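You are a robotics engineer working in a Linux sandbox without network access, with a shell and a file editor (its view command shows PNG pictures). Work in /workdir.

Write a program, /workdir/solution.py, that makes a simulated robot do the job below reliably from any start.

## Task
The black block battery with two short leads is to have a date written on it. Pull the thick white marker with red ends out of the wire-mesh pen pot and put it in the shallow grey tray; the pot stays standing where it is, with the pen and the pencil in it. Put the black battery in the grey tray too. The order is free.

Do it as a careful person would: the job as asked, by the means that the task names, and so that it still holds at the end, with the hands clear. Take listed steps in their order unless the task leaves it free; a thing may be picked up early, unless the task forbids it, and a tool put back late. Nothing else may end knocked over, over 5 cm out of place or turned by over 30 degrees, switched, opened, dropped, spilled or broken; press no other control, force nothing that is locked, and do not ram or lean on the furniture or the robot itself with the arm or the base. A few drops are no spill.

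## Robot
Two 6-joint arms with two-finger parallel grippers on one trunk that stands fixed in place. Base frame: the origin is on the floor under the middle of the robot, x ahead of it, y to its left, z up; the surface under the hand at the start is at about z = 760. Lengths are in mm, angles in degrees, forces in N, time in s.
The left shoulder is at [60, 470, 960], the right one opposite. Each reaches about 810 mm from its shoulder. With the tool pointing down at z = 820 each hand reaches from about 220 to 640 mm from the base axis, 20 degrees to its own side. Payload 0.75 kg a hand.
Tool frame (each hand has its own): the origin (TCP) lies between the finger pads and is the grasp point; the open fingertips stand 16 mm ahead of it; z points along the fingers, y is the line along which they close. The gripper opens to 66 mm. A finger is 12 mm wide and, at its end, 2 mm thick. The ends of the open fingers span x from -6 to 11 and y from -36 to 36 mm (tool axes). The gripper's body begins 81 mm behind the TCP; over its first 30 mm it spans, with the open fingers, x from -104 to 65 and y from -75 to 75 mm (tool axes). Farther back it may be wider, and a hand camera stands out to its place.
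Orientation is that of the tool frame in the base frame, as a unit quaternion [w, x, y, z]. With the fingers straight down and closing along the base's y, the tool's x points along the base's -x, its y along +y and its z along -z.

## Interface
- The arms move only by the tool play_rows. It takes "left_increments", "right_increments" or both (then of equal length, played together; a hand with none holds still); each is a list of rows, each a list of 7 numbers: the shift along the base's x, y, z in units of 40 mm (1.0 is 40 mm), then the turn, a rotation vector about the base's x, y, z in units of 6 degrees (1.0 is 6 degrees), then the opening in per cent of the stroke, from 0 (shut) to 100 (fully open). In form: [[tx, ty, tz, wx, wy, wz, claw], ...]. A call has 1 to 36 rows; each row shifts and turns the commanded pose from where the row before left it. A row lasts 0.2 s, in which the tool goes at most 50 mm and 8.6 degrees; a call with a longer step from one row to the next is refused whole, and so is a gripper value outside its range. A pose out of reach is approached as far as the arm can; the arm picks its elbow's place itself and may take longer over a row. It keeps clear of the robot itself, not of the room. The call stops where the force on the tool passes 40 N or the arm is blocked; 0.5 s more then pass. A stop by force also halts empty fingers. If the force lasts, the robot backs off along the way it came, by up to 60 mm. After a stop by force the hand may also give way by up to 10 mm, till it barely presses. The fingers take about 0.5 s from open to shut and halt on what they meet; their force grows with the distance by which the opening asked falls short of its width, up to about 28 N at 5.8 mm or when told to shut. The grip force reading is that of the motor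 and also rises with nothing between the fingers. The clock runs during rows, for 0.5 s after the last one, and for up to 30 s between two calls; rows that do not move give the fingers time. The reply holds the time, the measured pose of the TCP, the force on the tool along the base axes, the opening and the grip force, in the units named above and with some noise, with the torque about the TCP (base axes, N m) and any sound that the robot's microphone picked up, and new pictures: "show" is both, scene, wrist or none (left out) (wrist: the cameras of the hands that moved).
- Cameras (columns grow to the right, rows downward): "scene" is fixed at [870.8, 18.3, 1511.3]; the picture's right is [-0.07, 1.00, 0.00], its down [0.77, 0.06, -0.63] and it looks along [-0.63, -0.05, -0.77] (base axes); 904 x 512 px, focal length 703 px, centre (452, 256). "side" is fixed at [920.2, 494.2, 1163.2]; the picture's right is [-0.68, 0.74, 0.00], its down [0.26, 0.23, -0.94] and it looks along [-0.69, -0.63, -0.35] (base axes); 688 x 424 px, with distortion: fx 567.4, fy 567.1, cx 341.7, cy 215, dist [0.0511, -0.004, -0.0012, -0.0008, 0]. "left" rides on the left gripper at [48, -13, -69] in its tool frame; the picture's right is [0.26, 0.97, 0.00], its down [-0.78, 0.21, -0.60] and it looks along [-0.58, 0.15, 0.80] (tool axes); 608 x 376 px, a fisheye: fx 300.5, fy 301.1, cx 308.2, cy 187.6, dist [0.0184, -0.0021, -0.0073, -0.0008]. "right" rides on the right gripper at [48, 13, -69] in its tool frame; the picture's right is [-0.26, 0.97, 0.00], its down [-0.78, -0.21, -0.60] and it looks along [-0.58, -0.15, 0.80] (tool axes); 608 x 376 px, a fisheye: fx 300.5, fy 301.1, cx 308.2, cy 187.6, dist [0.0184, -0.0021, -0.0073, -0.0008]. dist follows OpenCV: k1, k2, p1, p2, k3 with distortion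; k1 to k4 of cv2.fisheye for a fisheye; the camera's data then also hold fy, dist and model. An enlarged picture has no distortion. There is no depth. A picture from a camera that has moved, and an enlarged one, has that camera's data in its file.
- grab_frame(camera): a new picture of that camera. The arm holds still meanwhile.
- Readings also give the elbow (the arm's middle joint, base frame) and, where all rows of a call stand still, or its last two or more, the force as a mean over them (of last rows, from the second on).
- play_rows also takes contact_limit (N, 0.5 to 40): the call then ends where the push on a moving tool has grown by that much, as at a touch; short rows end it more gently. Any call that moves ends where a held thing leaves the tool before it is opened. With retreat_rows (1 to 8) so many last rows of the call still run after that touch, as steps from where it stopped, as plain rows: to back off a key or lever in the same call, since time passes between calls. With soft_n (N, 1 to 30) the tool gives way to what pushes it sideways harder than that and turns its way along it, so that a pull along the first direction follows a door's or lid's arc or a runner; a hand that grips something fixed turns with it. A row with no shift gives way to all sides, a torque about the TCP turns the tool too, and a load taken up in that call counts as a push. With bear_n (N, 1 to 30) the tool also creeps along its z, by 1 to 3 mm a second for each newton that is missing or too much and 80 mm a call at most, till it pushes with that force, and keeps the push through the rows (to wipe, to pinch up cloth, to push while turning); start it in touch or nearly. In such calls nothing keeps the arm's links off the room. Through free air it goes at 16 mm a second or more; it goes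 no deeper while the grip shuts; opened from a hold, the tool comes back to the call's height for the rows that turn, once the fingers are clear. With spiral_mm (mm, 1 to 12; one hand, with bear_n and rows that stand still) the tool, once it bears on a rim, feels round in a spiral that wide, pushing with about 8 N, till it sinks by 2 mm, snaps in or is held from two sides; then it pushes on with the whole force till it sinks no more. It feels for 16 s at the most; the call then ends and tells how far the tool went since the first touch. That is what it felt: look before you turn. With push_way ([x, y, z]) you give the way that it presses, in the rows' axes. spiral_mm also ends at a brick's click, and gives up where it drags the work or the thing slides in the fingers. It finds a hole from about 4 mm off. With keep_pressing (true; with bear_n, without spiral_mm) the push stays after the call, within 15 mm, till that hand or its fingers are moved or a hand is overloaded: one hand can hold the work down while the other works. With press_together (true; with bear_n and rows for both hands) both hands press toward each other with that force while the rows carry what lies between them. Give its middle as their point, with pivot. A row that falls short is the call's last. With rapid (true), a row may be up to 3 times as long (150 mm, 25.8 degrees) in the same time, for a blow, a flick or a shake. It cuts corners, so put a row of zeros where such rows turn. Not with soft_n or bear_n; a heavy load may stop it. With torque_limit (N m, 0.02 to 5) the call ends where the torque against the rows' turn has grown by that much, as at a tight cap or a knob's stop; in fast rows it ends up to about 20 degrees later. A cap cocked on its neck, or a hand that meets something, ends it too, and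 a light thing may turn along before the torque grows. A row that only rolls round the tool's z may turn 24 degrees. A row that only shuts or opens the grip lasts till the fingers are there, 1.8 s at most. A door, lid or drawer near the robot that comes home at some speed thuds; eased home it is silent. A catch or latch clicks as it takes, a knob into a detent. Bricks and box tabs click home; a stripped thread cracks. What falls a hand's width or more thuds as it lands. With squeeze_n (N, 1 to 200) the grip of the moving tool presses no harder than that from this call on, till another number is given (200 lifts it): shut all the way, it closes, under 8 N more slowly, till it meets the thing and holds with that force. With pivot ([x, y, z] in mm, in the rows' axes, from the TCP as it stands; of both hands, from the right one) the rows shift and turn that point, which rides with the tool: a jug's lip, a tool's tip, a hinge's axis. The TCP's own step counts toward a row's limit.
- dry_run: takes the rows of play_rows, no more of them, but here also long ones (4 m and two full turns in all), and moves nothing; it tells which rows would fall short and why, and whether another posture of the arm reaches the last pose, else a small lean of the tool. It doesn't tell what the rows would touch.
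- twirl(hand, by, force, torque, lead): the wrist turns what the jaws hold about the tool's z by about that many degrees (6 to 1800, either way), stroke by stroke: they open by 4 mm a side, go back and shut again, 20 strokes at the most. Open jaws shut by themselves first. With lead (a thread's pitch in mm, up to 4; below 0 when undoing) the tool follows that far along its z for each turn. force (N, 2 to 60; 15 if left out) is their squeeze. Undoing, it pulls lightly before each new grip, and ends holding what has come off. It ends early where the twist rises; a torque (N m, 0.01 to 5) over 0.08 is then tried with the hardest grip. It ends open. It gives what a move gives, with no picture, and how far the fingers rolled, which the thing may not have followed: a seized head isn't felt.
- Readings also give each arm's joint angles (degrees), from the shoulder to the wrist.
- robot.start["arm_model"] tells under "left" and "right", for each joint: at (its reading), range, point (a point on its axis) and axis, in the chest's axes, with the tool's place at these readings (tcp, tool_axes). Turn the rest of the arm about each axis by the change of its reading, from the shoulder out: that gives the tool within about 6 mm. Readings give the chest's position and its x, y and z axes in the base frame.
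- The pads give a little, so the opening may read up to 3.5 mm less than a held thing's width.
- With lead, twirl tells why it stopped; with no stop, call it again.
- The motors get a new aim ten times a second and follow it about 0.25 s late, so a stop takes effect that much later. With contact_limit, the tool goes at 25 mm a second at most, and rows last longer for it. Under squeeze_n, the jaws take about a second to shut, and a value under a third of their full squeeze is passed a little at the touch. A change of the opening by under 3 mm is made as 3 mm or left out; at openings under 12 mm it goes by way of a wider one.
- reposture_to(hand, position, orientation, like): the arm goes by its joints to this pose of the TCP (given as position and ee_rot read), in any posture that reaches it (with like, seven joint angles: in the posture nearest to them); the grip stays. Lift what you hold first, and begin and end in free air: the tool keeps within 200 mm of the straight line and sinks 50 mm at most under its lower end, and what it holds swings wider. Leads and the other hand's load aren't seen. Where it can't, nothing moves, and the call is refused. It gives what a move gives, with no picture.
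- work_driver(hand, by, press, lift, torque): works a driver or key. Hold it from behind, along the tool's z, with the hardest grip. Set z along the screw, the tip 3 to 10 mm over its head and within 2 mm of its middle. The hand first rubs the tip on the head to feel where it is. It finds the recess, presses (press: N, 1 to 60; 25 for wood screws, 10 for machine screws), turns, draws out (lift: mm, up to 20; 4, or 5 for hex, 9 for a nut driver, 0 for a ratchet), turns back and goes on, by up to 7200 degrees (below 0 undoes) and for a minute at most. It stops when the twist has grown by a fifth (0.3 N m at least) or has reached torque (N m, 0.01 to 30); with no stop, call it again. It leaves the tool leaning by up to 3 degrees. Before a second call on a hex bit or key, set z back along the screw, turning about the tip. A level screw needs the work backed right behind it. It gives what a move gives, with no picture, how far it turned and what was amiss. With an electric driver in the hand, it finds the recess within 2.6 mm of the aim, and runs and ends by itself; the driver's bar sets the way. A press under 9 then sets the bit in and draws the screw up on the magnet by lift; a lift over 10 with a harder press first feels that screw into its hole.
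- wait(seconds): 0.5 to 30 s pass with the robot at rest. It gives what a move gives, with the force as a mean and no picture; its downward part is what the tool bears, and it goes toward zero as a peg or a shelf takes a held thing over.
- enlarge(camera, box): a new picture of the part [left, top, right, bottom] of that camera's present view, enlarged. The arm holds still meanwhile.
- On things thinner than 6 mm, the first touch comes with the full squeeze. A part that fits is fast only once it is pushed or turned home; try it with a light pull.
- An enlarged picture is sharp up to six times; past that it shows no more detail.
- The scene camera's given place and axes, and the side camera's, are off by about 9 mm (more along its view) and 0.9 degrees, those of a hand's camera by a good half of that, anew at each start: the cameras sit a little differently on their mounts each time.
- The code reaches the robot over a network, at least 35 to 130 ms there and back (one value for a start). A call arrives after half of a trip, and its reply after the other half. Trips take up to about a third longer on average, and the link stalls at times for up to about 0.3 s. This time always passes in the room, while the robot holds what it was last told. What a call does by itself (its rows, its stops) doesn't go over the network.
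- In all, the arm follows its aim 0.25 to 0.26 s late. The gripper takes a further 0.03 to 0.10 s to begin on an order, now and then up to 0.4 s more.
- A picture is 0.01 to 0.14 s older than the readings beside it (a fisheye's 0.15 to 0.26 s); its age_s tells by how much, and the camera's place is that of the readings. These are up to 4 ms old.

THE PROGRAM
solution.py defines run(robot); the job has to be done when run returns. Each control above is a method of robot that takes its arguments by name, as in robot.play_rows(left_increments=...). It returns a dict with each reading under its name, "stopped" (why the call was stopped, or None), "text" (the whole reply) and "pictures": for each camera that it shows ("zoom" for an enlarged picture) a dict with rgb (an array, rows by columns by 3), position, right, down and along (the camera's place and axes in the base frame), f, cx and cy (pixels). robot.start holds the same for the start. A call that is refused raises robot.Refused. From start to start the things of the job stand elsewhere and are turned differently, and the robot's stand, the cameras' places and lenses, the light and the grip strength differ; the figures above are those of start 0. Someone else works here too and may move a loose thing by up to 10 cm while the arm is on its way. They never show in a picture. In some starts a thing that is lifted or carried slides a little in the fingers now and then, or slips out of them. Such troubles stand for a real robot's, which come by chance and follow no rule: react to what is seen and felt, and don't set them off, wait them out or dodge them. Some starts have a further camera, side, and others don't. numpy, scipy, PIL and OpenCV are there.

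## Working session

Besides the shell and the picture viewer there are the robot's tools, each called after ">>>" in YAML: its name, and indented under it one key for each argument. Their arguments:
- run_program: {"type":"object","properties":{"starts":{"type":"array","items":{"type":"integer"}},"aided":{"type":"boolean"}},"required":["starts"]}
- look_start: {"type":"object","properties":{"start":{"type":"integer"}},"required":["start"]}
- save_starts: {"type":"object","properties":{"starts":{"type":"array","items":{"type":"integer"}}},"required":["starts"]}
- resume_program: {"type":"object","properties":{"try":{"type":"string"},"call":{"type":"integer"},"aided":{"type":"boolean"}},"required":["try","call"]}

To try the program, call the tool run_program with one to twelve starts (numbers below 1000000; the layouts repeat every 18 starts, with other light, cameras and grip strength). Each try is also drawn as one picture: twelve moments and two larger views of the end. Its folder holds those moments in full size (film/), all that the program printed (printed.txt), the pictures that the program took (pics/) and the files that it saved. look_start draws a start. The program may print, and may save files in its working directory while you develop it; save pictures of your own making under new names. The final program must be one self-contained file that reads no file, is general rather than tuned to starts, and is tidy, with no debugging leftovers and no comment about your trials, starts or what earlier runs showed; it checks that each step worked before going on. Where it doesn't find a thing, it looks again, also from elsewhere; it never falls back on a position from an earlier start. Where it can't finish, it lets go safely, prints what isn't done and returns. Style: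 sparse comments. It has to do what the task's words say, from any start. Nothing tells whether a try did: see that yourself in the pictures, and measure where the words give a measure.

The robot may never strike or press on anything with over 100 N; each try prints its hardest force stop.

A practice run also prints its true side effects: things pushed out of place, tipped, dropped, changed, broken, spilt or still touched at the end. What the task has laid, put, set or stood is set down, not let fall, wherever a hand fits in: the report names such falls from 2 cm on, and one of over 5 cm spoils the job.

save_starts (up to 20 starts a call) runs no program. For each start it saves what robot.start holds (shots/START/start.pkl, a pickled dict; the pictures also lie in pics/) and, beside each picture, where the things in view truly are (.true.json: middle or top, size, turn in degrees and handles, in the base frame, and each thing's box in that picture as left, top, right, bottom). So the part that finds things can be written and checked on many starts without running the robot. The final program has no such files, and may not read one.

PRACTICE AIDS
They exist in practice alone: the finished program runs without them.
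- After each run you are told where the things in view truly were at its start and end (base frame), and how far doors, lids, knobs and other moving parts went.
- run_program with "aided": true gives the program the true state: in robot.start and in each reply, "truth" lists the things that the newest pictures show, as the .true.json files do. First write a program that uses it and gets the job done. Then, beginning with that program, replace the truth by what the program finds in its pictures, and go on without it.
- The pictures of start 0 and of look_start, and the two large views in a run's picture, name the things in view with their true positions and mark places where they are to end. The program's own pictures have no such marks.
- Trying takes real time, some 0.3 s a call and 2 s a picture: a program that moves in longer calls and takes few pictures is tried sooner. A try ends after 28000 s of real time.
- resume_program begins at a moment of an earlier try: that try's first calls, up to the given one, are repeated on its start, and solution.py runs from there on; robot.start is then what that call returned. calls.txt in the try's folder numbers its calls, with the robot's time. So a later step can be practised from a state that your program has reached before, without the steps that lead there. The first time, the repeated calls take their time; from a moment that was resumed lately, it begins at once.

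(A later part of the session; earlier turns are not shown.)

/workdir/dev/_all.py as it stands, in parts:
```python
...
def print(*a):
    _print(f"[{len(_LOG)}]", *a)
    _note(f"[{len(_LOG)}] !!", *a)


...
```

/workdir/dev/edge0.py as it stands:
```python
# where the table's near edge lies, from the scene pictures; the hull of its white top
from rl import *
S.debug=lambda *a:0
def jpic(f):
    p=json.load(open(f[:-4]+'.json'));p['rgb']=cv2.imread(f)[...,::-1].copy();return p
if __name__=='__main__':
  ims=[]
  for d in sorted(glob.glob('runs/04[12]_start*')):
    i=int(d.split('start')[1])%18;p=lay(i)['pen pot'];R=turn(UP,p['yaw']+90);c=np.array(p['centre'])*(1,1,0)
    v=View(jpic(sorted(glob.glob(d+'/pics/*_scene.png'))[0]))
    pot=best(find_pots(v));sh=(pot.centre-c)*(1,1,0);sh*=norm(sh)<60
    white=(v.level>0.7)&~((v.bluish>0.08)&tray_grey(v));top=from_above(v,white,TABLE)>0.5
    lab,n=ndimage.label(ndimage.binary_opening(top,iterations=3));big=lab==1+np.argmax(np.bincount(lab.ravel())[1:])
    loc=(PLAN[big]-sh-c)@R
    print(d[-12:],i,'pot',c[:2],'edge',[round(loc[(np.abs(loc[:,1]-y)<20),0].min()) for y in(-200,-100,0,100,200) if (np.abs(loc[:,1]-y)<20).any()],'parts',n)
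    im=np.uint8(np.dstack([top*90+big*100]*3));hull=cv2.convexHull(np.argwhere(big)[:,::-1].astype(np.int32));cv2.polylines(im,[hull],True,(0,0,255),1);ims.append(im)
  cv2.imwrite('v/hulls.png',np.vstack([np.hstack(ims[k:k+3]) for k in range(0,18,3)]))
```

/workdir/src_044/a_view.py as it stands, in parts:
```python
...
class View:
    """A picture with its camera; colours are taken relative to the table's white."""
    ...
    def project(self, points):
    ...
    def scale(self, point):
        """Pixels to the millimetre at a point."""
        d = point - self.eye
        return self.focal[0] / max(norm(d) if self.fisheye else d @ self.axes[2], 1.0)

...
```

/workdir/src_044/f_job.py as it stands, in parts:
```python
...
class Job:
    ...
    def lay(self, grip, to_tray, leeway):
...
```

>>> run_program:
  starts: [733175,513815,939717,851504,826409,420704,458647,122770,435673]

```text
start 733175: the program ran to its end; ended at 155 s after 75 calls; force stops 0; side effects: none; picture: runs/044_start733175/film.png
truly, at the start (base frame, mm): marker pen middle [472.0, -34.0, 831.0], turned 17.0 degrees; parts tray top [432.0, 163.0, 764.0], turned -115.0 degrees; torch battery middle [387.0, -124.0, 770.0], turned -73.0 degrees; pen middle [469.0, -78.0, 835.0], turned 92.0 degrees; pencil middle [498.0, -66.0, 849.0], turned 151.0 degrees; pen pot middle [470.0, -50.0, 809.0], turned -90.0 degrees; parts tray middle [432.0, 163.0, 772.0], turned -115.0 degrees; torch tail cap middle [620.0, 270.0, 844.0], turned -90.0 degrees; pocket torch switch middle [605.0, 270.0, 802.0], slid to -0.0 (shut 0.0, open 6.0); pocket torch middle [620.0, 270.0, 798.0], turned -90.0 degrees; stylus middle [570.0, -351.0, 764.0], turned 75.0 degrees; treble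 knob middle [599.0, 102.0, 771.0], turned to 50.0 degrees (shut -135.0, open 135.0); torch reflector middle [661.0, -207.0, 777.0], turned -58.0 degrees; bass knob middle [604.0, 83.0, 771.0], turned to -0.0 degrees (shut -135.0, open 135.0); volume knob middle [608.0, 64.0, 771.0], turned to 70.0 degrees (shut 0.0, open 270.0); black lamp wire middle [689.0, -187.0, 782.0]
truly, at the end (base frame, mm): marker pen middle [402.0, 168.0, 774.0], turned -121.0 degrees; parts tray top [434.0, 161.0, 764.0], turned -115.0 degrees; torch battery middle [447.0, 107.0, 774.0], turned -110.0 degrees; sponge middle [420.0, 650.0, 776.0]; block battery middle [555.0, -529.0, 768.0], turned 82.0 degrees; red probe middle [612.0, -566.0, 765.0], turned 90.0 degrees; stylus middle [570.0, -351.0, 764.0], turned 75.0 degrees; cell tester sliding contact middle [640.0, 445.0, 790.0], slid to 0.0 (shut 0.0, open 12.0); cell tray middle [635.0, 575.0, 767.0], turned -90.0 degrees
truly, parts that move: pocket torch switch slides from 0 (shut) to 6 (open) mm: -0 at the start, -0 to -0 on the way, -0 at the end; treble knob turns from -135 (shut) to 135 (open) degrees: 50 at the start, 50 to 50 on the way, 50 at the end; bass knob turns from -135 (shut) to 135 (open) degrees: -0 at the start, -0 to -0 on the way, -0 at the end; volume knob turns from 0 (shut) to 270 (open) degrees: 70 at the start, 70 to 70 on the way, 70 at the end; red clip jaw turns from 0 (shut) to 14 (open) degrees: -0 at the start, -0 to -0 on the way, -0 at the end; cell tester sliding contact slides from 0 (shut) to 12 (open) mm: 0 at the start, 0 to 0 on the way, 0 at the end
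Both lie in the tray.

start 513815: the program ran to its end; ended at 148 s after 71 calls; force stops 0; side effects: none; picture: runs/044_start513815/film.png
truly, at the start (base frame, mm): marker pen middle [422.0, -83.0, 831.0], turned 17.0 degrees; parts tray top [331.0, 86.0, 764.0], turned 174.0 degrees; torch battery middle [446.0, -185.0, 770.0], turned -150.0 degrees; pencil middle [448.0, -116.0, 849.0], turned 151.0 degrees; pen middle [419.0, -128.0, 835.0], turned 92.0 degrees; pen pot middle [420.0, -100.0, 809.0], turned -90.0 degrees; stylus middle [520.0, -401.0, 764.0], turned 75.0 degrees; torch reflector middle [611.0, -257.0, 777.0], turned -58.0 degrees; parts tray middle [331.0, 86.0, 772.0], turned 174.0 degrees; black lamp wire middle [639.0, -237.0, 782.0]; yellow lamp wire middle [645.0, -247.0, 779.0]; red lamp wire middle [648.0, -250.0, 781.0]; switch cap middle [638.0, -266.0, 761.0], turned -132.0 degrees; red torch lead middle [650.0, -206.0, 775.0]; red clip jaw middle [630.0, -179.0, 767.0], turned to -0.0 degrees (shut 0.0, open 14.0); red clip middle [629.0, -179.0, 764.0], turned 164.0 degrees
truly, at the end (base frame, mm): marker pen middle [332.0, 62.0, 774.0], turned -9.0 degrees; parts tray top [329.0, 84.0, 764.0], turned 174.0 degrees; torch battery middle [334.0, 96.0, 774.0], turned 175.0 degrees; sponge middle [370.0, 600.0, 776.0]; block battery middle [505.0, -579.0, 768.0], turned 82.0 degrees; stylus middle [520.0, -401.0, 764.0], turned 75.0 degrees; rechargeable cell middle [555.0, 492.0, 771.0], turned -91.0 degrees; rechargeable cell middle [555.0, 560.0, 771.0], turned -95.0 degrees; cell tester sliding contact middle [590.0, 395.0, 790.0], slid to 0.0 (shut 0.0, open 12.0); glass fuse middle [506.0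, -660.0, 763.0], turned -75.0 degrees; cell tray middle [585.0, 525.0, 767.0], turned -90.0 degrees; circuit board middle [605.0, -495.0, 767.0], turned -84.0 degrees; red probe middle [562.0, -616.0, 765.0], turned 90.0 degrees; rechargeable cell middle [611.0, 492.0, 771.0], turned -83.0 degrees; torch tail cap middle [570.0, 220.0, 844.0], turned -90.0 degrees; pen middle [419.0, -128.0, 835.0], turned 92.0 degrees
truly, parts that move: red clip jaw turns from 0 (shut) to 14 (open) degrees: -0 at the start, -0 to -0 on the way, -0 at the end; cell tester sliding contact slides from 0 (shut) to 12 (open) mm: 0 at the start, 0 to 0 on the way, 0 at the end; torch slide switch slides from 0 (shut) to 4 (open) mm: 0 at the start, 0 to 0 on the way, 0 at the end; volume knob turns from 0 (shut) to 270 (open) degrees: 70 at the start, 70 to 70 on the way, 70 at the end; treble knob turns from -135 (shut) to 135 (open) degrees: 50 at the start, 50 to 50 on the way, 50 at the end; bass knob turns from -135 (shut) to 135 (open) degrees: -0 at the start, -0 to -0 on the way, -0 at the end; pocket torch switch slides from 0 (shut) to 6 (open) mm: -0 at the start, -0 to -0 on the way, -0 at the end
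Both lie in the tray.

start 939717: the program ran to its end; ended at 150 s after 72 calls; force stops 0; side effects: none; picture: runs/044_start939717/film.png
truly, at the start (base frame, mm): marker pen middle [499.0, 664.0, 831.0], turned 62.0 degrees; parts tray top [272.0, 757.0, 764.0], turned 97.0 degrees; torch battery middle [661.0, 472.0, 770.0], turned 98.0 degrees; pen middle [528.0, 630.0, 835.0], turned 137.0 degrees; pencil middle [540.0, 659.0, 849.0], turned -164.0 degrees; pen pot middle [509.0, 651.0, 809.0], turned -45.0 degrees; parts tray middle [272.0, 757.0, 772.0], turned 97.0 degrees
truly, at the end (base frame, mm): marker pen middle [248.0, 755.0, 774.0], turned -93.0 degrees; parts tray top [272.0, 757.0, 764.0], turned 97.0 degrees; torch battery middle [286.0, 738.0, 774.0], turned 91.0 degrees; pen middle [528.0, 630.0, 835.0], turned 137.0 degrees; pencil middle [540.0, 659.0, 849.0], turned -164.0 degrees
truly, parts that move: pocket torch switch slides from 0 (shut) to 6 (open) mm: -0 at the start, -0 to -0 on the way, -0 at the end; cell tester sliding contact slides from 0 (shut) to 12 (open) mm: 0 at the start, 0 to 0 on the way, 0 at the end; treble knob turns from -135 (shut) to 135 (open) degrees: 50 at the start, 50 to 50 on the way, 50 at the end; bass knob turns from -135 (shut) to 135 (open) degrees: -0 at the start, -0 to -0 on the way, -0 at the end; red clip jaw turns from 0 (shut) to 14 (open) degrees: -0 at the start, -0 to -0 on the way, -0 at the end; volume knob turns from 0 (shut) to 270 (open) degrees: 70 at the start, 70 to 70 on the way, 70 at the end
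Both lie in the tray.

start 851504: the program ran to its end; ended at 201 s after 93 calls; force stops 0; side effects: none; picture: runs/044_start851504/film.png
truly, at the start (base frame, mm): marker pen middle [422.0, -83.0, 831.0], turned 17.0 degrees; parts tray top [410.0, 135.0, 764.0], turned -50.0 degrees; torch battery middle [390.0, -196.0, 770.0], turned -157.0 degrees; pen middle [419.0, -128.0, 835.0], turned 92.0 degrees; pencil middle [448.0, -116.0, 849.0], turned 151.0 degrees; pen pot middle [420.0, -100.0, 809.0], turned -90.0 degrees; parts tray middle [410.0, 135.0, 772.0], turned -50.0 degrees; torch tail cap middle [570.0, 220.0, 844.0], turned -90.0 degrees; pocket torch switch middle [555.0, 220.0, 802.0], slid to -0.0 (shut 0.0, open 6.0); pocket torch middle [570.0, 220.0, 798.0], turned -90.0 degrees; treble knob middle [549.0, 52.0, 771.0], turned to 50.0 degrees (shut -135.0, open 135.0); bass knob middle [554.0, 33.0, 771.0], turned to -0.0 degrees (shut -135.0, open 135.0); volume knob middle [558.0, 14.0, 771.0], turned to 70.0 degrees (shut 0.0, open 270.0); torch reflector middle [611.0, -257.0, 777.0], turned -58.0 degrees; stylus middle [520.0, -401.0, 764.0], turned 75.0 degrees; amplifier middle [607.0, 45.0, 770.0], turned 102.0 degrees
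truly, at the end (base frame, mm): marker pen middle [386.0, 121.0, 774.0], turned 135.0 degrees; parts tray top [410.0, 135.0, 764.0], turned -50.0 degrees; torch battery middle [386.0, 164.0, 774.0], turned 127.0 degrees; sponge middle [370.0, 600.0, 776.0]; stylus middle [520.0, -401.0, 764.0], turned 75.0 degrees; block battery middle [505.0, -579.0, 768.0], turned 82.0 degrees; rechargeable cell middle [555.0, 560.0, 771.0], turned -95.0 degrees; rechargeable cell middle [555.0, 492.0, 771.0], turned -91.0 degrees; cell tray middle [585.0, 525.0, 767.0], turned -90.0 degrees; cell tester sliding contact middle [590.0, 395.0, 790.0], slid to 0.0 (shut 0.0, open 12.0); circuit board middle [605.0, -495.0, 767.0], turned -84.0 degrees; pen middle [419.0, -128.0, 835.0], turned 92.0 degrees; rechargeable cell middle [611.0, 560.0, 771.0], turned -87.0 degrees; rechargeable cell middle [611.0, 492.0, 771.0], turned -83.0 degrees; red probe middle [562.0, -616.0, 765.0], turned 90.0 degrees; pencil middle [448.0, -116.0, 849.0], turned 151.0 degrees
truly, parts that move: pocket torch switch slides from 0 (shut) to 6 (open) mm: -0 at the start, -0 to -0 on the way, -0 at the end; treble knob turns from -135 (shut) to 135 (open) degrees: 50 at the start, 50 to 50 on the way, 50 at the end; bass knob turns from -135 (shut) to 135 (open) degrees: -0 at the start, -0 to -0 on the way, -0 at the end; volume knob turns from 0 (shut) to 270 (open) degrees: 70 at the start, 70 to 70 on the way, 70 at the end; red clip jaw turns from 0 (shut) to 14 (open) degrees: -0 at the start, -0 to -0 on the way, -0 at the end; cell tester sliding contact slides from 0 (shut) to 12 (open) mm: 0 at the start, 0 to 0 on the way, 0 at the end
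Both lie in the tray.

start 826409: the program ran to its end; ended at 233 s after 108 calls; force stops 0; side effects: none; picture: runs/044_start826409/film.png
truly, at the start (base frame, mm): marker pen middle [422.0, 17.0, 831.0], turned 17.0 degrees; parts tray top [374.0, 152.0, 764.0], turned 172.0 degrees; torch battery middle [471.0, -134.0, 770.0], turned -126.0 degrees; parts tray middle [374.0, 152.0, 772.0], turned 172.0 degrees; torch tail cap middle [570.0, 320.0, 844.0], turned -90.0 degrees; pen middle [419.0, -28.0, 835.0], turned 92.0 degrees; pencil middle [448.0, -16.0, 849.0], turned 151.0 degrees; treble knob middle [549.0, 152.0, 771.0], turned to 50.0 degrees (shut -135.0, open 135.0); pen pot middle [420.0, 0.0, 809.0], turned -90.0 degrees; bass knob middle [554.0, 133.0, 771.0], turned to -0.0 degrees (shut -135.0, open 135.0); pocket torch middle [570.0, 320.0, 798.0], turned -90.0 degrees; volume knob middle [558.0, 114.0, 771.0], turned to 70.0 degrees (shut 0.0, open 270.0); amplifier middle [607.0, 145.0, 770.0], turned 103.0 degrees; amplifier power plug middle [663.0, 181.0, 770.0], turned 103.0 degrees; phone middle [601.0, 37.0, 764.0], turned -78.0 degrees; cell tester middle [610.0, 455.0, 776.0], turned -90.0 degrees
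truly, at the end (base frame, mm): marker pen middle [374.0, 173.0, 774.0], turned 164.0 degrees; parts tray top [373.0, 153.0, 764.0], turned 172.0 degrees; torch battery middle [349.0, 152.0, 774.0], turned -18.0 degrees; block battery middle [505.0, -479.0, 768.0], turned 82.0 degrees; sponge middle [370.0, 700.0, 776.0]; glass fuse middle [506.0, -560.0, 763.0], turned -75.0 degrees; red probe middle [562.0, -516.0, 765.0], turned 90.0 degrees; stylus middle [520.0, -300.0, 764.0], turned 75.0 degrees; rechargeable cell middle [555.0, 592.0, 771.0], turned -91.0 degrees; cell tester sliding contact middle [590.0, 495.0, 790.0], slid to 0.0 (shut 0.0, open 12.0); rechargeable cell middle [555.0, 660.0, 771.0], turned -95.0 degrees; circuit board middle [605.0, -395.0, 767.0], turned -84.0 degrees; torch tail cap middle [570.0, 320.0, 844.0], turned -90.0 degrees; black probe middle [612.0, -516.0, 766.0], turned 90.0 degrees; cell tray middle [585.0, 625.0, 767.0], turned -90.0 degrees; rechargeable cell middle [611.0, 592.0, 771.0], turned -83.0 degrees
truly, parts that move: treble knob turns from -135 (shut) to 135 (open) degrees: 50 at the start, 50 to 50 on the way, 50 at the end; bass knob turns from -135 (shut) to 135 (open) degrees: -0 at the start, -0 to -0 on the way, -0 at the end; volume knob turns from 0 (shut) to 270 (open) degrees: 70 at the start, 70 to 70 on the way, 70 at the end; red clip jaw turns from 0 (shut) to 14 (open) degrees: -0 at the start, -0 to -0 on the way, -0 at the end; torch slide switch slides from 0 (shut) to 4 (open) mm: 0 at the start, 0 to 0 on the way, 0 at the end; pocket torch switch slides from 0 (shut) to 6 (open) mm: -0 at the start, -0 to -0 on the way, -0 at the end; cell tester sliding contact slides from 0 (shut) to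 12 (open) mm: 0 at the start, 0 to 0 on the way, 0 at the end
Trying again: the battery is not where it was seen
Both lie in the tray.

start 420704: the program ran to its end; ended at 270 s after 119 calls; force stops 0; side effects: none; picture: runs/044_start420704/film.png
truly, at the start (base frame, mm): marker pen middle [472.0, -84.0, 831.0], turned 17.0 degrees; parts tray top [393.0, 167.0, 764.0], turned 136.0 degrees; torch battery middle [383.0, -154.0, 770.0], turned -136.0 degrees; pen middle [469.0, -128.0, 835.0], turned 92.0 degrees; pencil middle [498.0, -116.0, 849.0], turned 151.0 degrees; pen pot middle [470.0, -100.0, 809.0], turned -90.0 degrees; parts tray middle [393.0, 167.0, 772.0], turned 136.0 degrees; torch tail cap middle [620.0, 220.0, 844.0], turned -90.0 degrees; pocket torch switch middle [605.0, 220.0, 802.0], slid to -0.0 (shut 0.0, open 6.0); pocket torch middle [620.0, 220.0, 798.0], turned -90.0 degrees; treble knob middle [599.0, 52.0, 771.0], turned to 50.0 degrees (shut -135.0, open 135.0); bass knob middle [604.0, 33.0, 771.0], turned to -0.0 degrees (shut -135.0, open 135.0); volume knob middle [608.0, 14.0, 771.0], turned to 70.0 degrees (shut 0.0, open 270.0); amplifier middle [657.0, 45.0, 770.0], turned 102.0 degrees; phone middle [651.0, -64.0, 764.0], turned -78.0 degrees; cell tester sliding contact middle [640.0, 395.0, 790.0], slid to 0.0 (shut 0.0, open 12.0)
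truly, at the end (base frame, mm): marker pen middle [370.0, 150.0, 774.0], turned -56.0 degrees; parts tray top [388.0, 167.0, 764.0], turned 137.0 degrees; torch battery middle [439.0, 164.0, 774.0], turned -53.0 degrees; sponge middle [420.0, 600.0, 776.0]; stylus middle [570.0, -401.0, 764.0], turned 75.0 degrees; rechargeable cell middle [605.0, 560.0, 771.0], turned -95.0 degrees; rechargeable cell middle [605.0, 492.0, 771.0], turned -91.0 degrees; pen middle [470.0, -128.0, 835.0], turned 102.0 degrees; cell tray middle [635.0, 525.0, 767.0], turned -90.0 degrees; pencil middle [498.0, -115.0, 849.0], turned 151.0 degrees; cell tester sliding contact middle [640.0, 395.0, 790.0], slid to 0.0 (shut 0.0, open 12.0); rechargeable cell middle [661.0, 560.0, 771.0], turned -87.0 degrees; rechargeable cell middle [661.0, 492.0, 771.0], turned -83.0 degrees; circuit board middle [655.0, -495.0, 767.0], turned -84.0 degrees
truly, parts that move: pocket torch switch slides from 0 (shut) to 6 (open) mm: -0 at the start, -0 to -0 on the way, -0 at the end; treble knob turns from -135 (shut) to 135 (open) degrees: 50 at the start, 50 to 50 on the way, 50 at the end; bass knob turns from -135 (shut) to 135 (open) degrees: -0 at the start, -0 to -0 on the way, -0 at the end; volume knob turns from 0 (shut) to 270 (open) degrees: 70 at the start, 70 to 70 on the way, 70 at the end; cell tester sliding contact slides from 0 (shut) to 12 (open) mm: 0 at the start, 0 to 0 on the way, 0 at the end; red clip jaw turns from 0 (shut) to 14 (open) degrees: -0 at the start, -0 to -0 on the way, -0 at the end
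Trying again: the battery has slipped out of the fingers
Both lie in the tray.

start 458647: the program ran to its end; ended at 546 s after 206 calls; force stops 0; side effects: none; picture: runs/044_start458647/film.png
truly, at the start (base frame, mm): marker pen middle [472.0, 66.0, 831.0], turned 17.0 degrees; parts tray top [434.0, 201.0, 764.0], turned 176.0 degrees; torch battery middle [481.0, -175.0, 770.0], turned 175.0 degrees; pen middle [469.0, 22.0, 835.0], turned 92.0 degrees; pencil middle [498.0, 34.0, 849.0], turned 151.0 degrees; pen pot middle [470.0, 50.0, 809.0], turned -90.0 degrees; parts tray middle [434.0, 201.0, 772.0], turned 176.0 degrees; stylus middle [570.0, -251.0, 764.0], turned 75.0 degrees; torch tail cap middle [620.0, 370.0, 844.0], turned -90.0 degrees; pocket torch switch middle [605.0, 370.0, 802.0], slid to -0.0 (shut 0.0, open 6.0); torch reflector middle [661.0, -107.0, 777.0], turned -58.0 degrees; treble knob middle [599.0, 202.0, 771.0], turned to 50.0 degrees (shut -135.0, open 135.0); bass knob middle [604.0, 183.0, 771.0], turned to -0.0 degrees (shut -135.0, open 135.0); pocket torch middle [620.0, 370.0, 798.0], turned -90.0 degrees; black lamp wire middle [689.0, -87.0, 782.0]; volume knob middle [608.0, 164.0, 771.0], turned to 70.0 degrees (shut 0.0, open 270.0)
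truly, at the end (base frame, mm): marker pen middle [436.0, 206.0, 774.0], turned -3.0 degrees; parts tray top [430.0, 202.0, 764.0], turned 175.0 degrees; torch battery middle [379.0, 188.0, 774.0], turned 174.0 degrees; sponge middle [420.0, 750.0, 776.0]; torch tail cap middle [620.0, 370.0, 844.0], turned -90.0 degrees; block battery middle [555.0, -429.0, 768.0], turned 82.0 degrees; pocket torch switch middle [605.0, 370.0, 802.0], slid to -0.0 (shut 0.0, open 6.0); rechargeable cell middle [605.0, 642.0, 771.0], turned -91.0 degrees; cell tester sliding contact middle [640.0, 545.0, 790.0], slid to 0.0 (shut 0.0, open 12.0); stylus middle [570.0, -251.0, 764.0], turned 75.0 degrees; pocket torch middle [620.0, 370.0, 798.0], turned -90.0 degrees; glass fuse middle [556.0, -510.0, 763.0], turned -75.0 degrees; parts tray middle [430.0, 202.0, 772.0], turned 175.0 degrees; rechargeable cell middle [605.0, 710.0, 771.0], turned -95.0 degrees; cell tester middle [660.0, 505.0, 776.0], turned -90.0 degrees
truly, parts that move: pocket torch switch slides from 0 (shut) to 6 (open) mm: -0 at the start, -0 to -0 on the way, -0 at the end; treble knob turns from -135 (shut) to 135 (open) degrees: 50 at the start, 50 to 50 on the way, 50 at the end; bass knob turns from -135 (shut) to 135 (open) degrees: -0 at the start, -0 to -0 on the way, -0 at the end; volume knob turns from 0 (shut) to 270 (open) degrees: 70 at the start, 70 to 70 on the way, 70 at the end; red clip jaw turns from 0 (shut) to 14 (open) degrees: -0 at the start, -0 to -0 on the way, -0 at the end; cell tester sliding contact slides from 0 (shut) to 12 (open) mm: 0 at the start, 0 to 0 on the way, 0 at the end
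Trying again: the battery has slipped out of the fingers
Trying again: the battery has slipped out of the fingers
Trying again: the battery has slipped out of the fingers
Both lie in the tray.

start 122770: the program ran to its end; ended at 197 s after 94 calls; force stops 0; side effects: none; picture: runs/044_start122770/film.png
truly, at the start (base frame, mm): marker pen middle [522.0, 16.0, 831.0], turned 17.0 degrees; parts tray top [449.0, 204.0, 764.0], turned -122.0 degrees; torch battery middle [445.0, -150.0, 770.0], turned -88.0 degrees; pen middle [519.0, -28.0, 835.0], turned 92.0 degrees; pencil middle [548.0, -16.0, 849.0], turned 151.0 degrees; parts tray middle [449.0, 204.0, 772.0], turned -122.0 degrees; pen pot middle [520.0, 0.0, 809.0], turned -90.0 degrees; torch tail cap middle [670.0, 320.0, 844.0], turned -90.0 degrees; treble knob middle [649.0, 152.0, 771.0], turned to 50.0 degrees (shut -135.0, open 135.0); pocket torch switch middle [655.0, 320.0, 802.0], slid to -0.0 (shut 0.0, open 6.0); bass knob middle [654.0, 133.0, 771.0], turned to -0.0 degrees (shut -135.0, open 135.0); volume knob middle [658.0, 114.0, 771.0], turned to 70.0 degrees (shut 0.0, open 270.0); pocket torch middle [670.0, 320.0, 798.0], turned -90.0 degrees; amplifier middle [707.0, 145.0, 770.0], turned 102.0 degrees; stylus middle [620.0, -301.0, 764.0], turned 75.0 degrees; torch reflector middle [711.0, -157.0, 777.0], turned -58.0 degrees
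truly, at the end (base frame, mm): marker pen middle [461.0, 209.0, 774.0], turned 59.0 degrees; parts tray top [445.0, 208.0, 764.0], turned -123.0 degrees; torch battery middle [442.0, 254.0, 774.0], turned 62.0 degrees; sponge middle [470.0, 700.0, 776.0]; stylus middle [620.0, -301.0, 764.0], turned 75.0 degrees; pen middle [518.0, -28.0, 835.0], turned 107.0 degrees; block battery middle [605.0, -479.0, 768.0], turned 82.0 degrees
truly, parts that move: treble knob turns from -135 (shut) to 135 (open) degrees: 50 at the start, 50 to 50 on the way, 50 at the end; pocket torch switch slides from 0 (shut) to 6 (open) mm: -0 at the start, -0 to -0 on the way, -0 at the end; bass knob turns from -135 (shut) to 135 (open) degrees: -0 at the start, -0 to -0 on the way, -0 at the end; volume knob turns from 0 (shut) to 270 (open) degrees: 70 at the start, 70 to 70 on the way, 70 at the end; red clip jaw turns from 0 (shut) to 14 (open) degrees: -0 at the start, -0 to -0 on the way, -0 at the end
Both lie in the tray.

start 435673: the program ran to its end; ended at 229 s after 104 calls; force stops 0; side effects: none; picture: runs/044_start435673/film.png
truly, at the start (base frame, mm): marker pen middle [522.0, 16.0, 831.0], turned 17.0 degrees; parts tray top [451.0, 217.0, 764.0], turned -99.0 degrees; torch battery middle [449.0, -176.0, 770.0], turned 107.0 degrees; pen middle [519.0, -28.0, 835.0], turned 92.0 degrees; parts tray middle [451.0, 217.0, 772.0], turned -99.0 degrees; pencil middle [548.0, -16.0, 849.0], turned 151.0 degrees; pen pot middle [520.0, 0.0, 809.0], turned -90.0 degrees; torch tail cap middle [670.0, 320.0, 844.0], turned -90.0 degrees; pocket torch switch middle [655.0, 320.0, 802.0], slid to -0.0 (shut 0.0, open 6.0); pocket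 torch middle [670.0, 320.0, 798.0], turned -90.0 degrees; treble knob middle [649.0, 152.0, 771.0], turned to 50.0 degrees (shut -135.0, open 135.0); bass knob middle [654.0, 133.0, 771.0], turned to -0.0 degrees (shut -135.0, open 135.0); volume knob middle [658.0, 114.0, 771.0], turned to 70.0 degrees (shut 0.0, open 270.0); amplifier middle [707.0, 145.0, 770.0], turned 102.0 degrees; cell tester sliding contact middle [690.0, 495.0, 790.0], slid to 0.0 (shut 0.0, open 12.0); cell tester middle [710.0, 455.0, 776.0], turned -90.0 degrees
truly, at the end (base frame, mm): marker pen middle [453.0, 221.0, 774.0], turned 84.0 degrees; parts tray top [454.0, 218.0, 764.0], turned -99.0 degrees; torch battery middle [411.0, 208.0, 774.0], turned 67.0 degrees; block battery middle [605.0, -479.0, 768.0], turned 82.0 degrees; stylus middle [620.0, -301.0, 764.0], turned 75.0 degrees; glass fuse middle [606.0, -560.0, 763.0], turned -75.0 degrees; parts tray middle [454.0, 218.0, 772.0], turned -99.0 degrees
truly, parts that move: pocket torch switch slides from 0 (shut) to 6 (open) mm: -0 at the start, -0 to -0 on the way, -0 at the end; treble knob turns from -135 (shut) to 135 (open) degrees: 50 at the start, 50 to 50 on the way, 50 at the end; bass knob turns from -135 (shut) to 135 (open) degrees: -0 at the start, -0 to -0 on the way, -0 at the end; volume knob turns from 0 (shut) to 270 (open) degrees: 70 at the start, 70 to 70 on the way, 70 at the end; cell tester sliding contact slides from 0 (shut) to 12 (open) mm: 0 at the start, 0 to 0 on the way, 0 at the end; red clip jaw turns from 0 (shut) to 14 (open) degrees: -0 at the start, -0 to -0 on the way, -0 at the end
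Both lie in the tray.
```

View /workdir/runs/044_start122770/film.png

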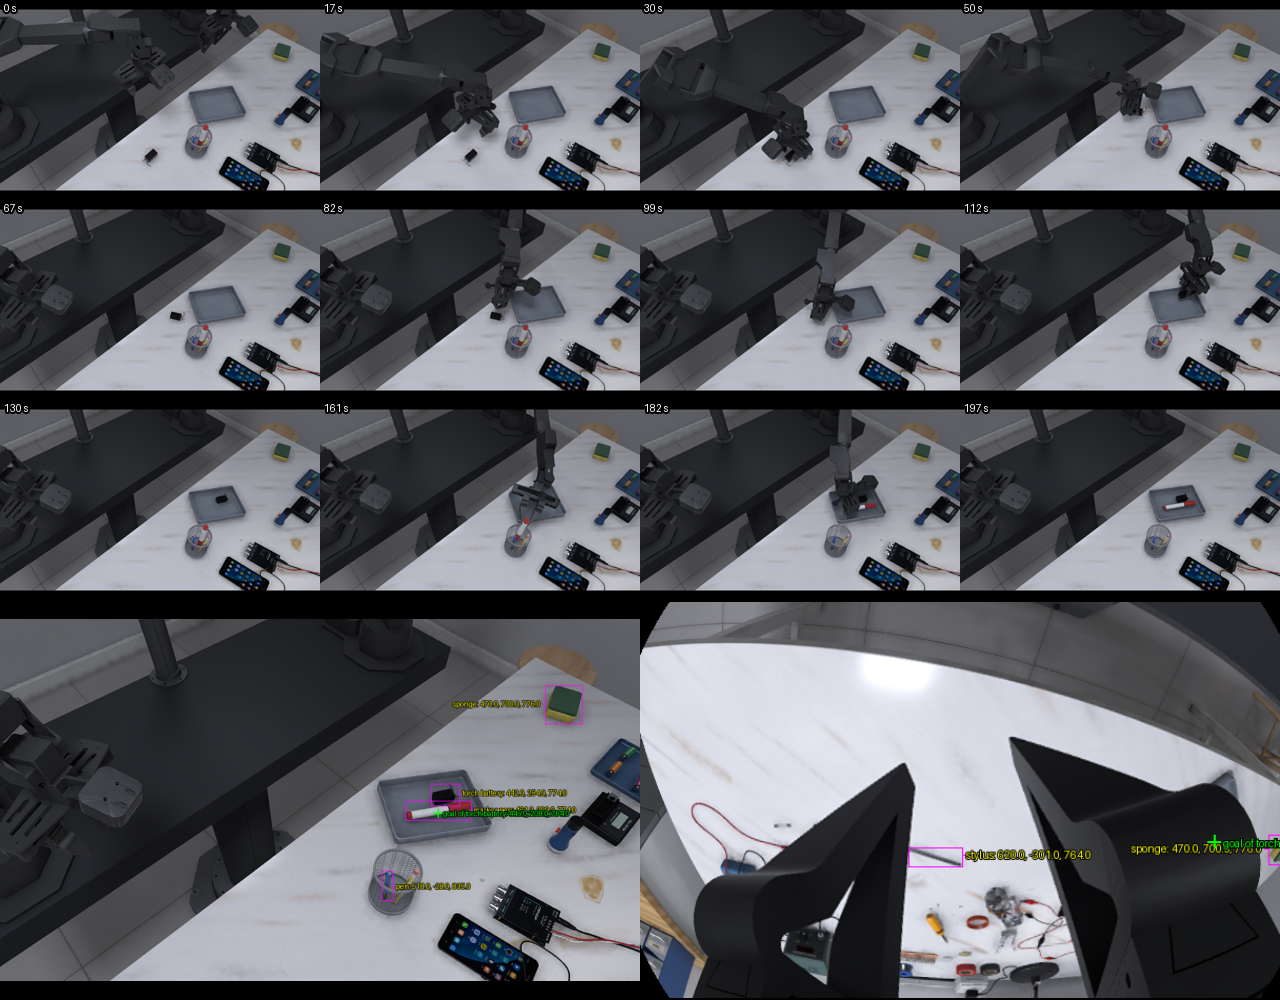

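View /workdir/runs/044_start458647/film.png

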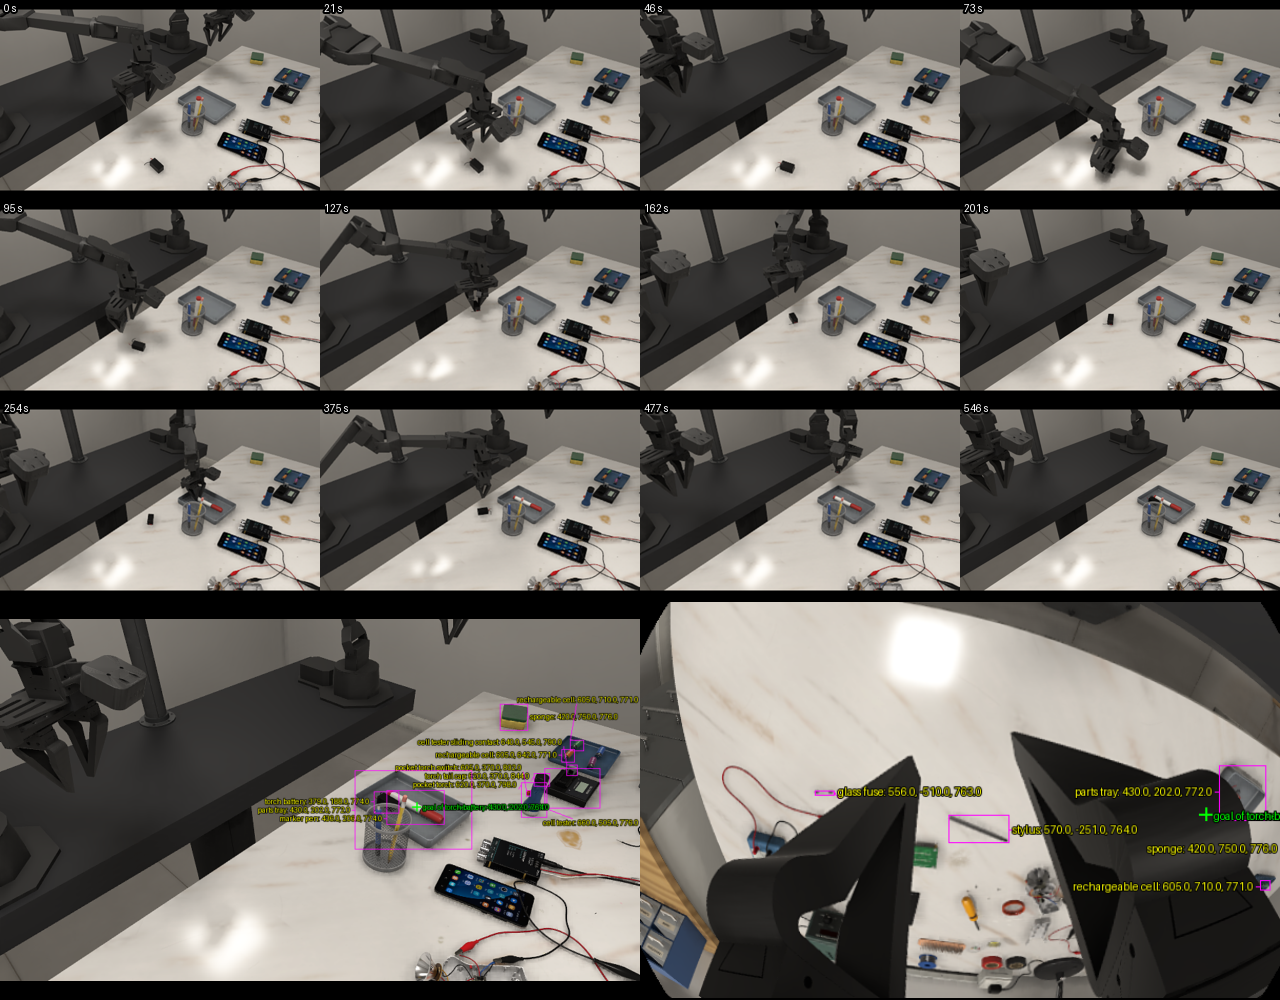

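```bash
cd /workdir/dev && python - <<'E'
from edge0 import *
rows=[]
for d,i in(('044_start122770',10),('044_start420704',8)):
    c=np.array(lay(i)['pen pot']['centre'])+[0,-25,45];ims=[];ref=None
    for f in sorted(glob.glob(f'runs/{d}/pics/*_zoom.png')):
        p=jpic(f);v=View(p,np.ones(3)*200);u=v.project(c)
        if (u>0.2*np.array(v.size)).all() and (u<0.8*np.array(v.size)).all() and 150<max(v.size)/v.scale(c)<300:
            if ref is None: ref=v.eye
            if norm(v.eye-ref)>5: continue
            h=int(55*v.scale(c));im=cv2.getRectSubPix(p['rgb'][...,::-1].copy(),(2*h,2*h),tuple(map(float,u)));im=cv2.resize(im,(330,330),interpolation=cv2.INTER_AREA)
            cv2.putText(im,f.split('/')[-1][:3],(5,22),0,.7,(0,255,255),2);ims.append(im)
    rows.append(np.hstack((ims+[ims[0]*0]*5)[:5]))
cv2.imwrite('v/pens.png',np.vstack(rows))
E
```

```text
Traceback (most recent call last):
  File "<stdin>", line 12, in <module>
IndexError: list index out of range
```

View /workdir/v/pens.png

```text
The path /workdir/v/pens.png does not exist. Please provide a valid path.
```

```bash
cd /workdir/dev && python - <<'E'
from edge0 import *
rows=[]
for d,i in(('044_start122770',10),('044_start420704',8)):
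    c=np.array(lay(i)['pen pot']['centre'])+[0,-15,35];ims=[];ref=None
    for f in sorted(glob.glob(f'runs/{d}/pics/*_zoom.png')):
        p=jpic(f);v=View(p,np.ones(3)*200);u=v.project(c);span=max(v.size)/v.scale(c)
        if (u>0.1*np.array(v.size)).all() and (u<0.9*np.array(v.size)).all() and span>170:
            if ref is None: ref=v.eye
            if norm(v.eye-ref)>5: continue
            h=int(65*v.scale(c));im=cv2.getRectSubPix(p['rgb'][...,::-1].copy(),(2*h,2*h),tuple(map(float,u)));im=cv2.resize(im,(330,330),interpolation=cv2.INTER_AREA)
            cv2.putText(im,f.split('/')[-1][:3],(5,22),0,.7,(0,255,255),2);ims.append(im)
        elif not ims: print(f[-12:],u.round(),v.size,round(float(span)))
    rows.append(np.hstack((ims+[np.zeros((330,330,3),np.uint8)]*5)[:5]))
cv2.imwrite('v/pens.png',np.vstack(rows))
E
```

```text
(no output)
```

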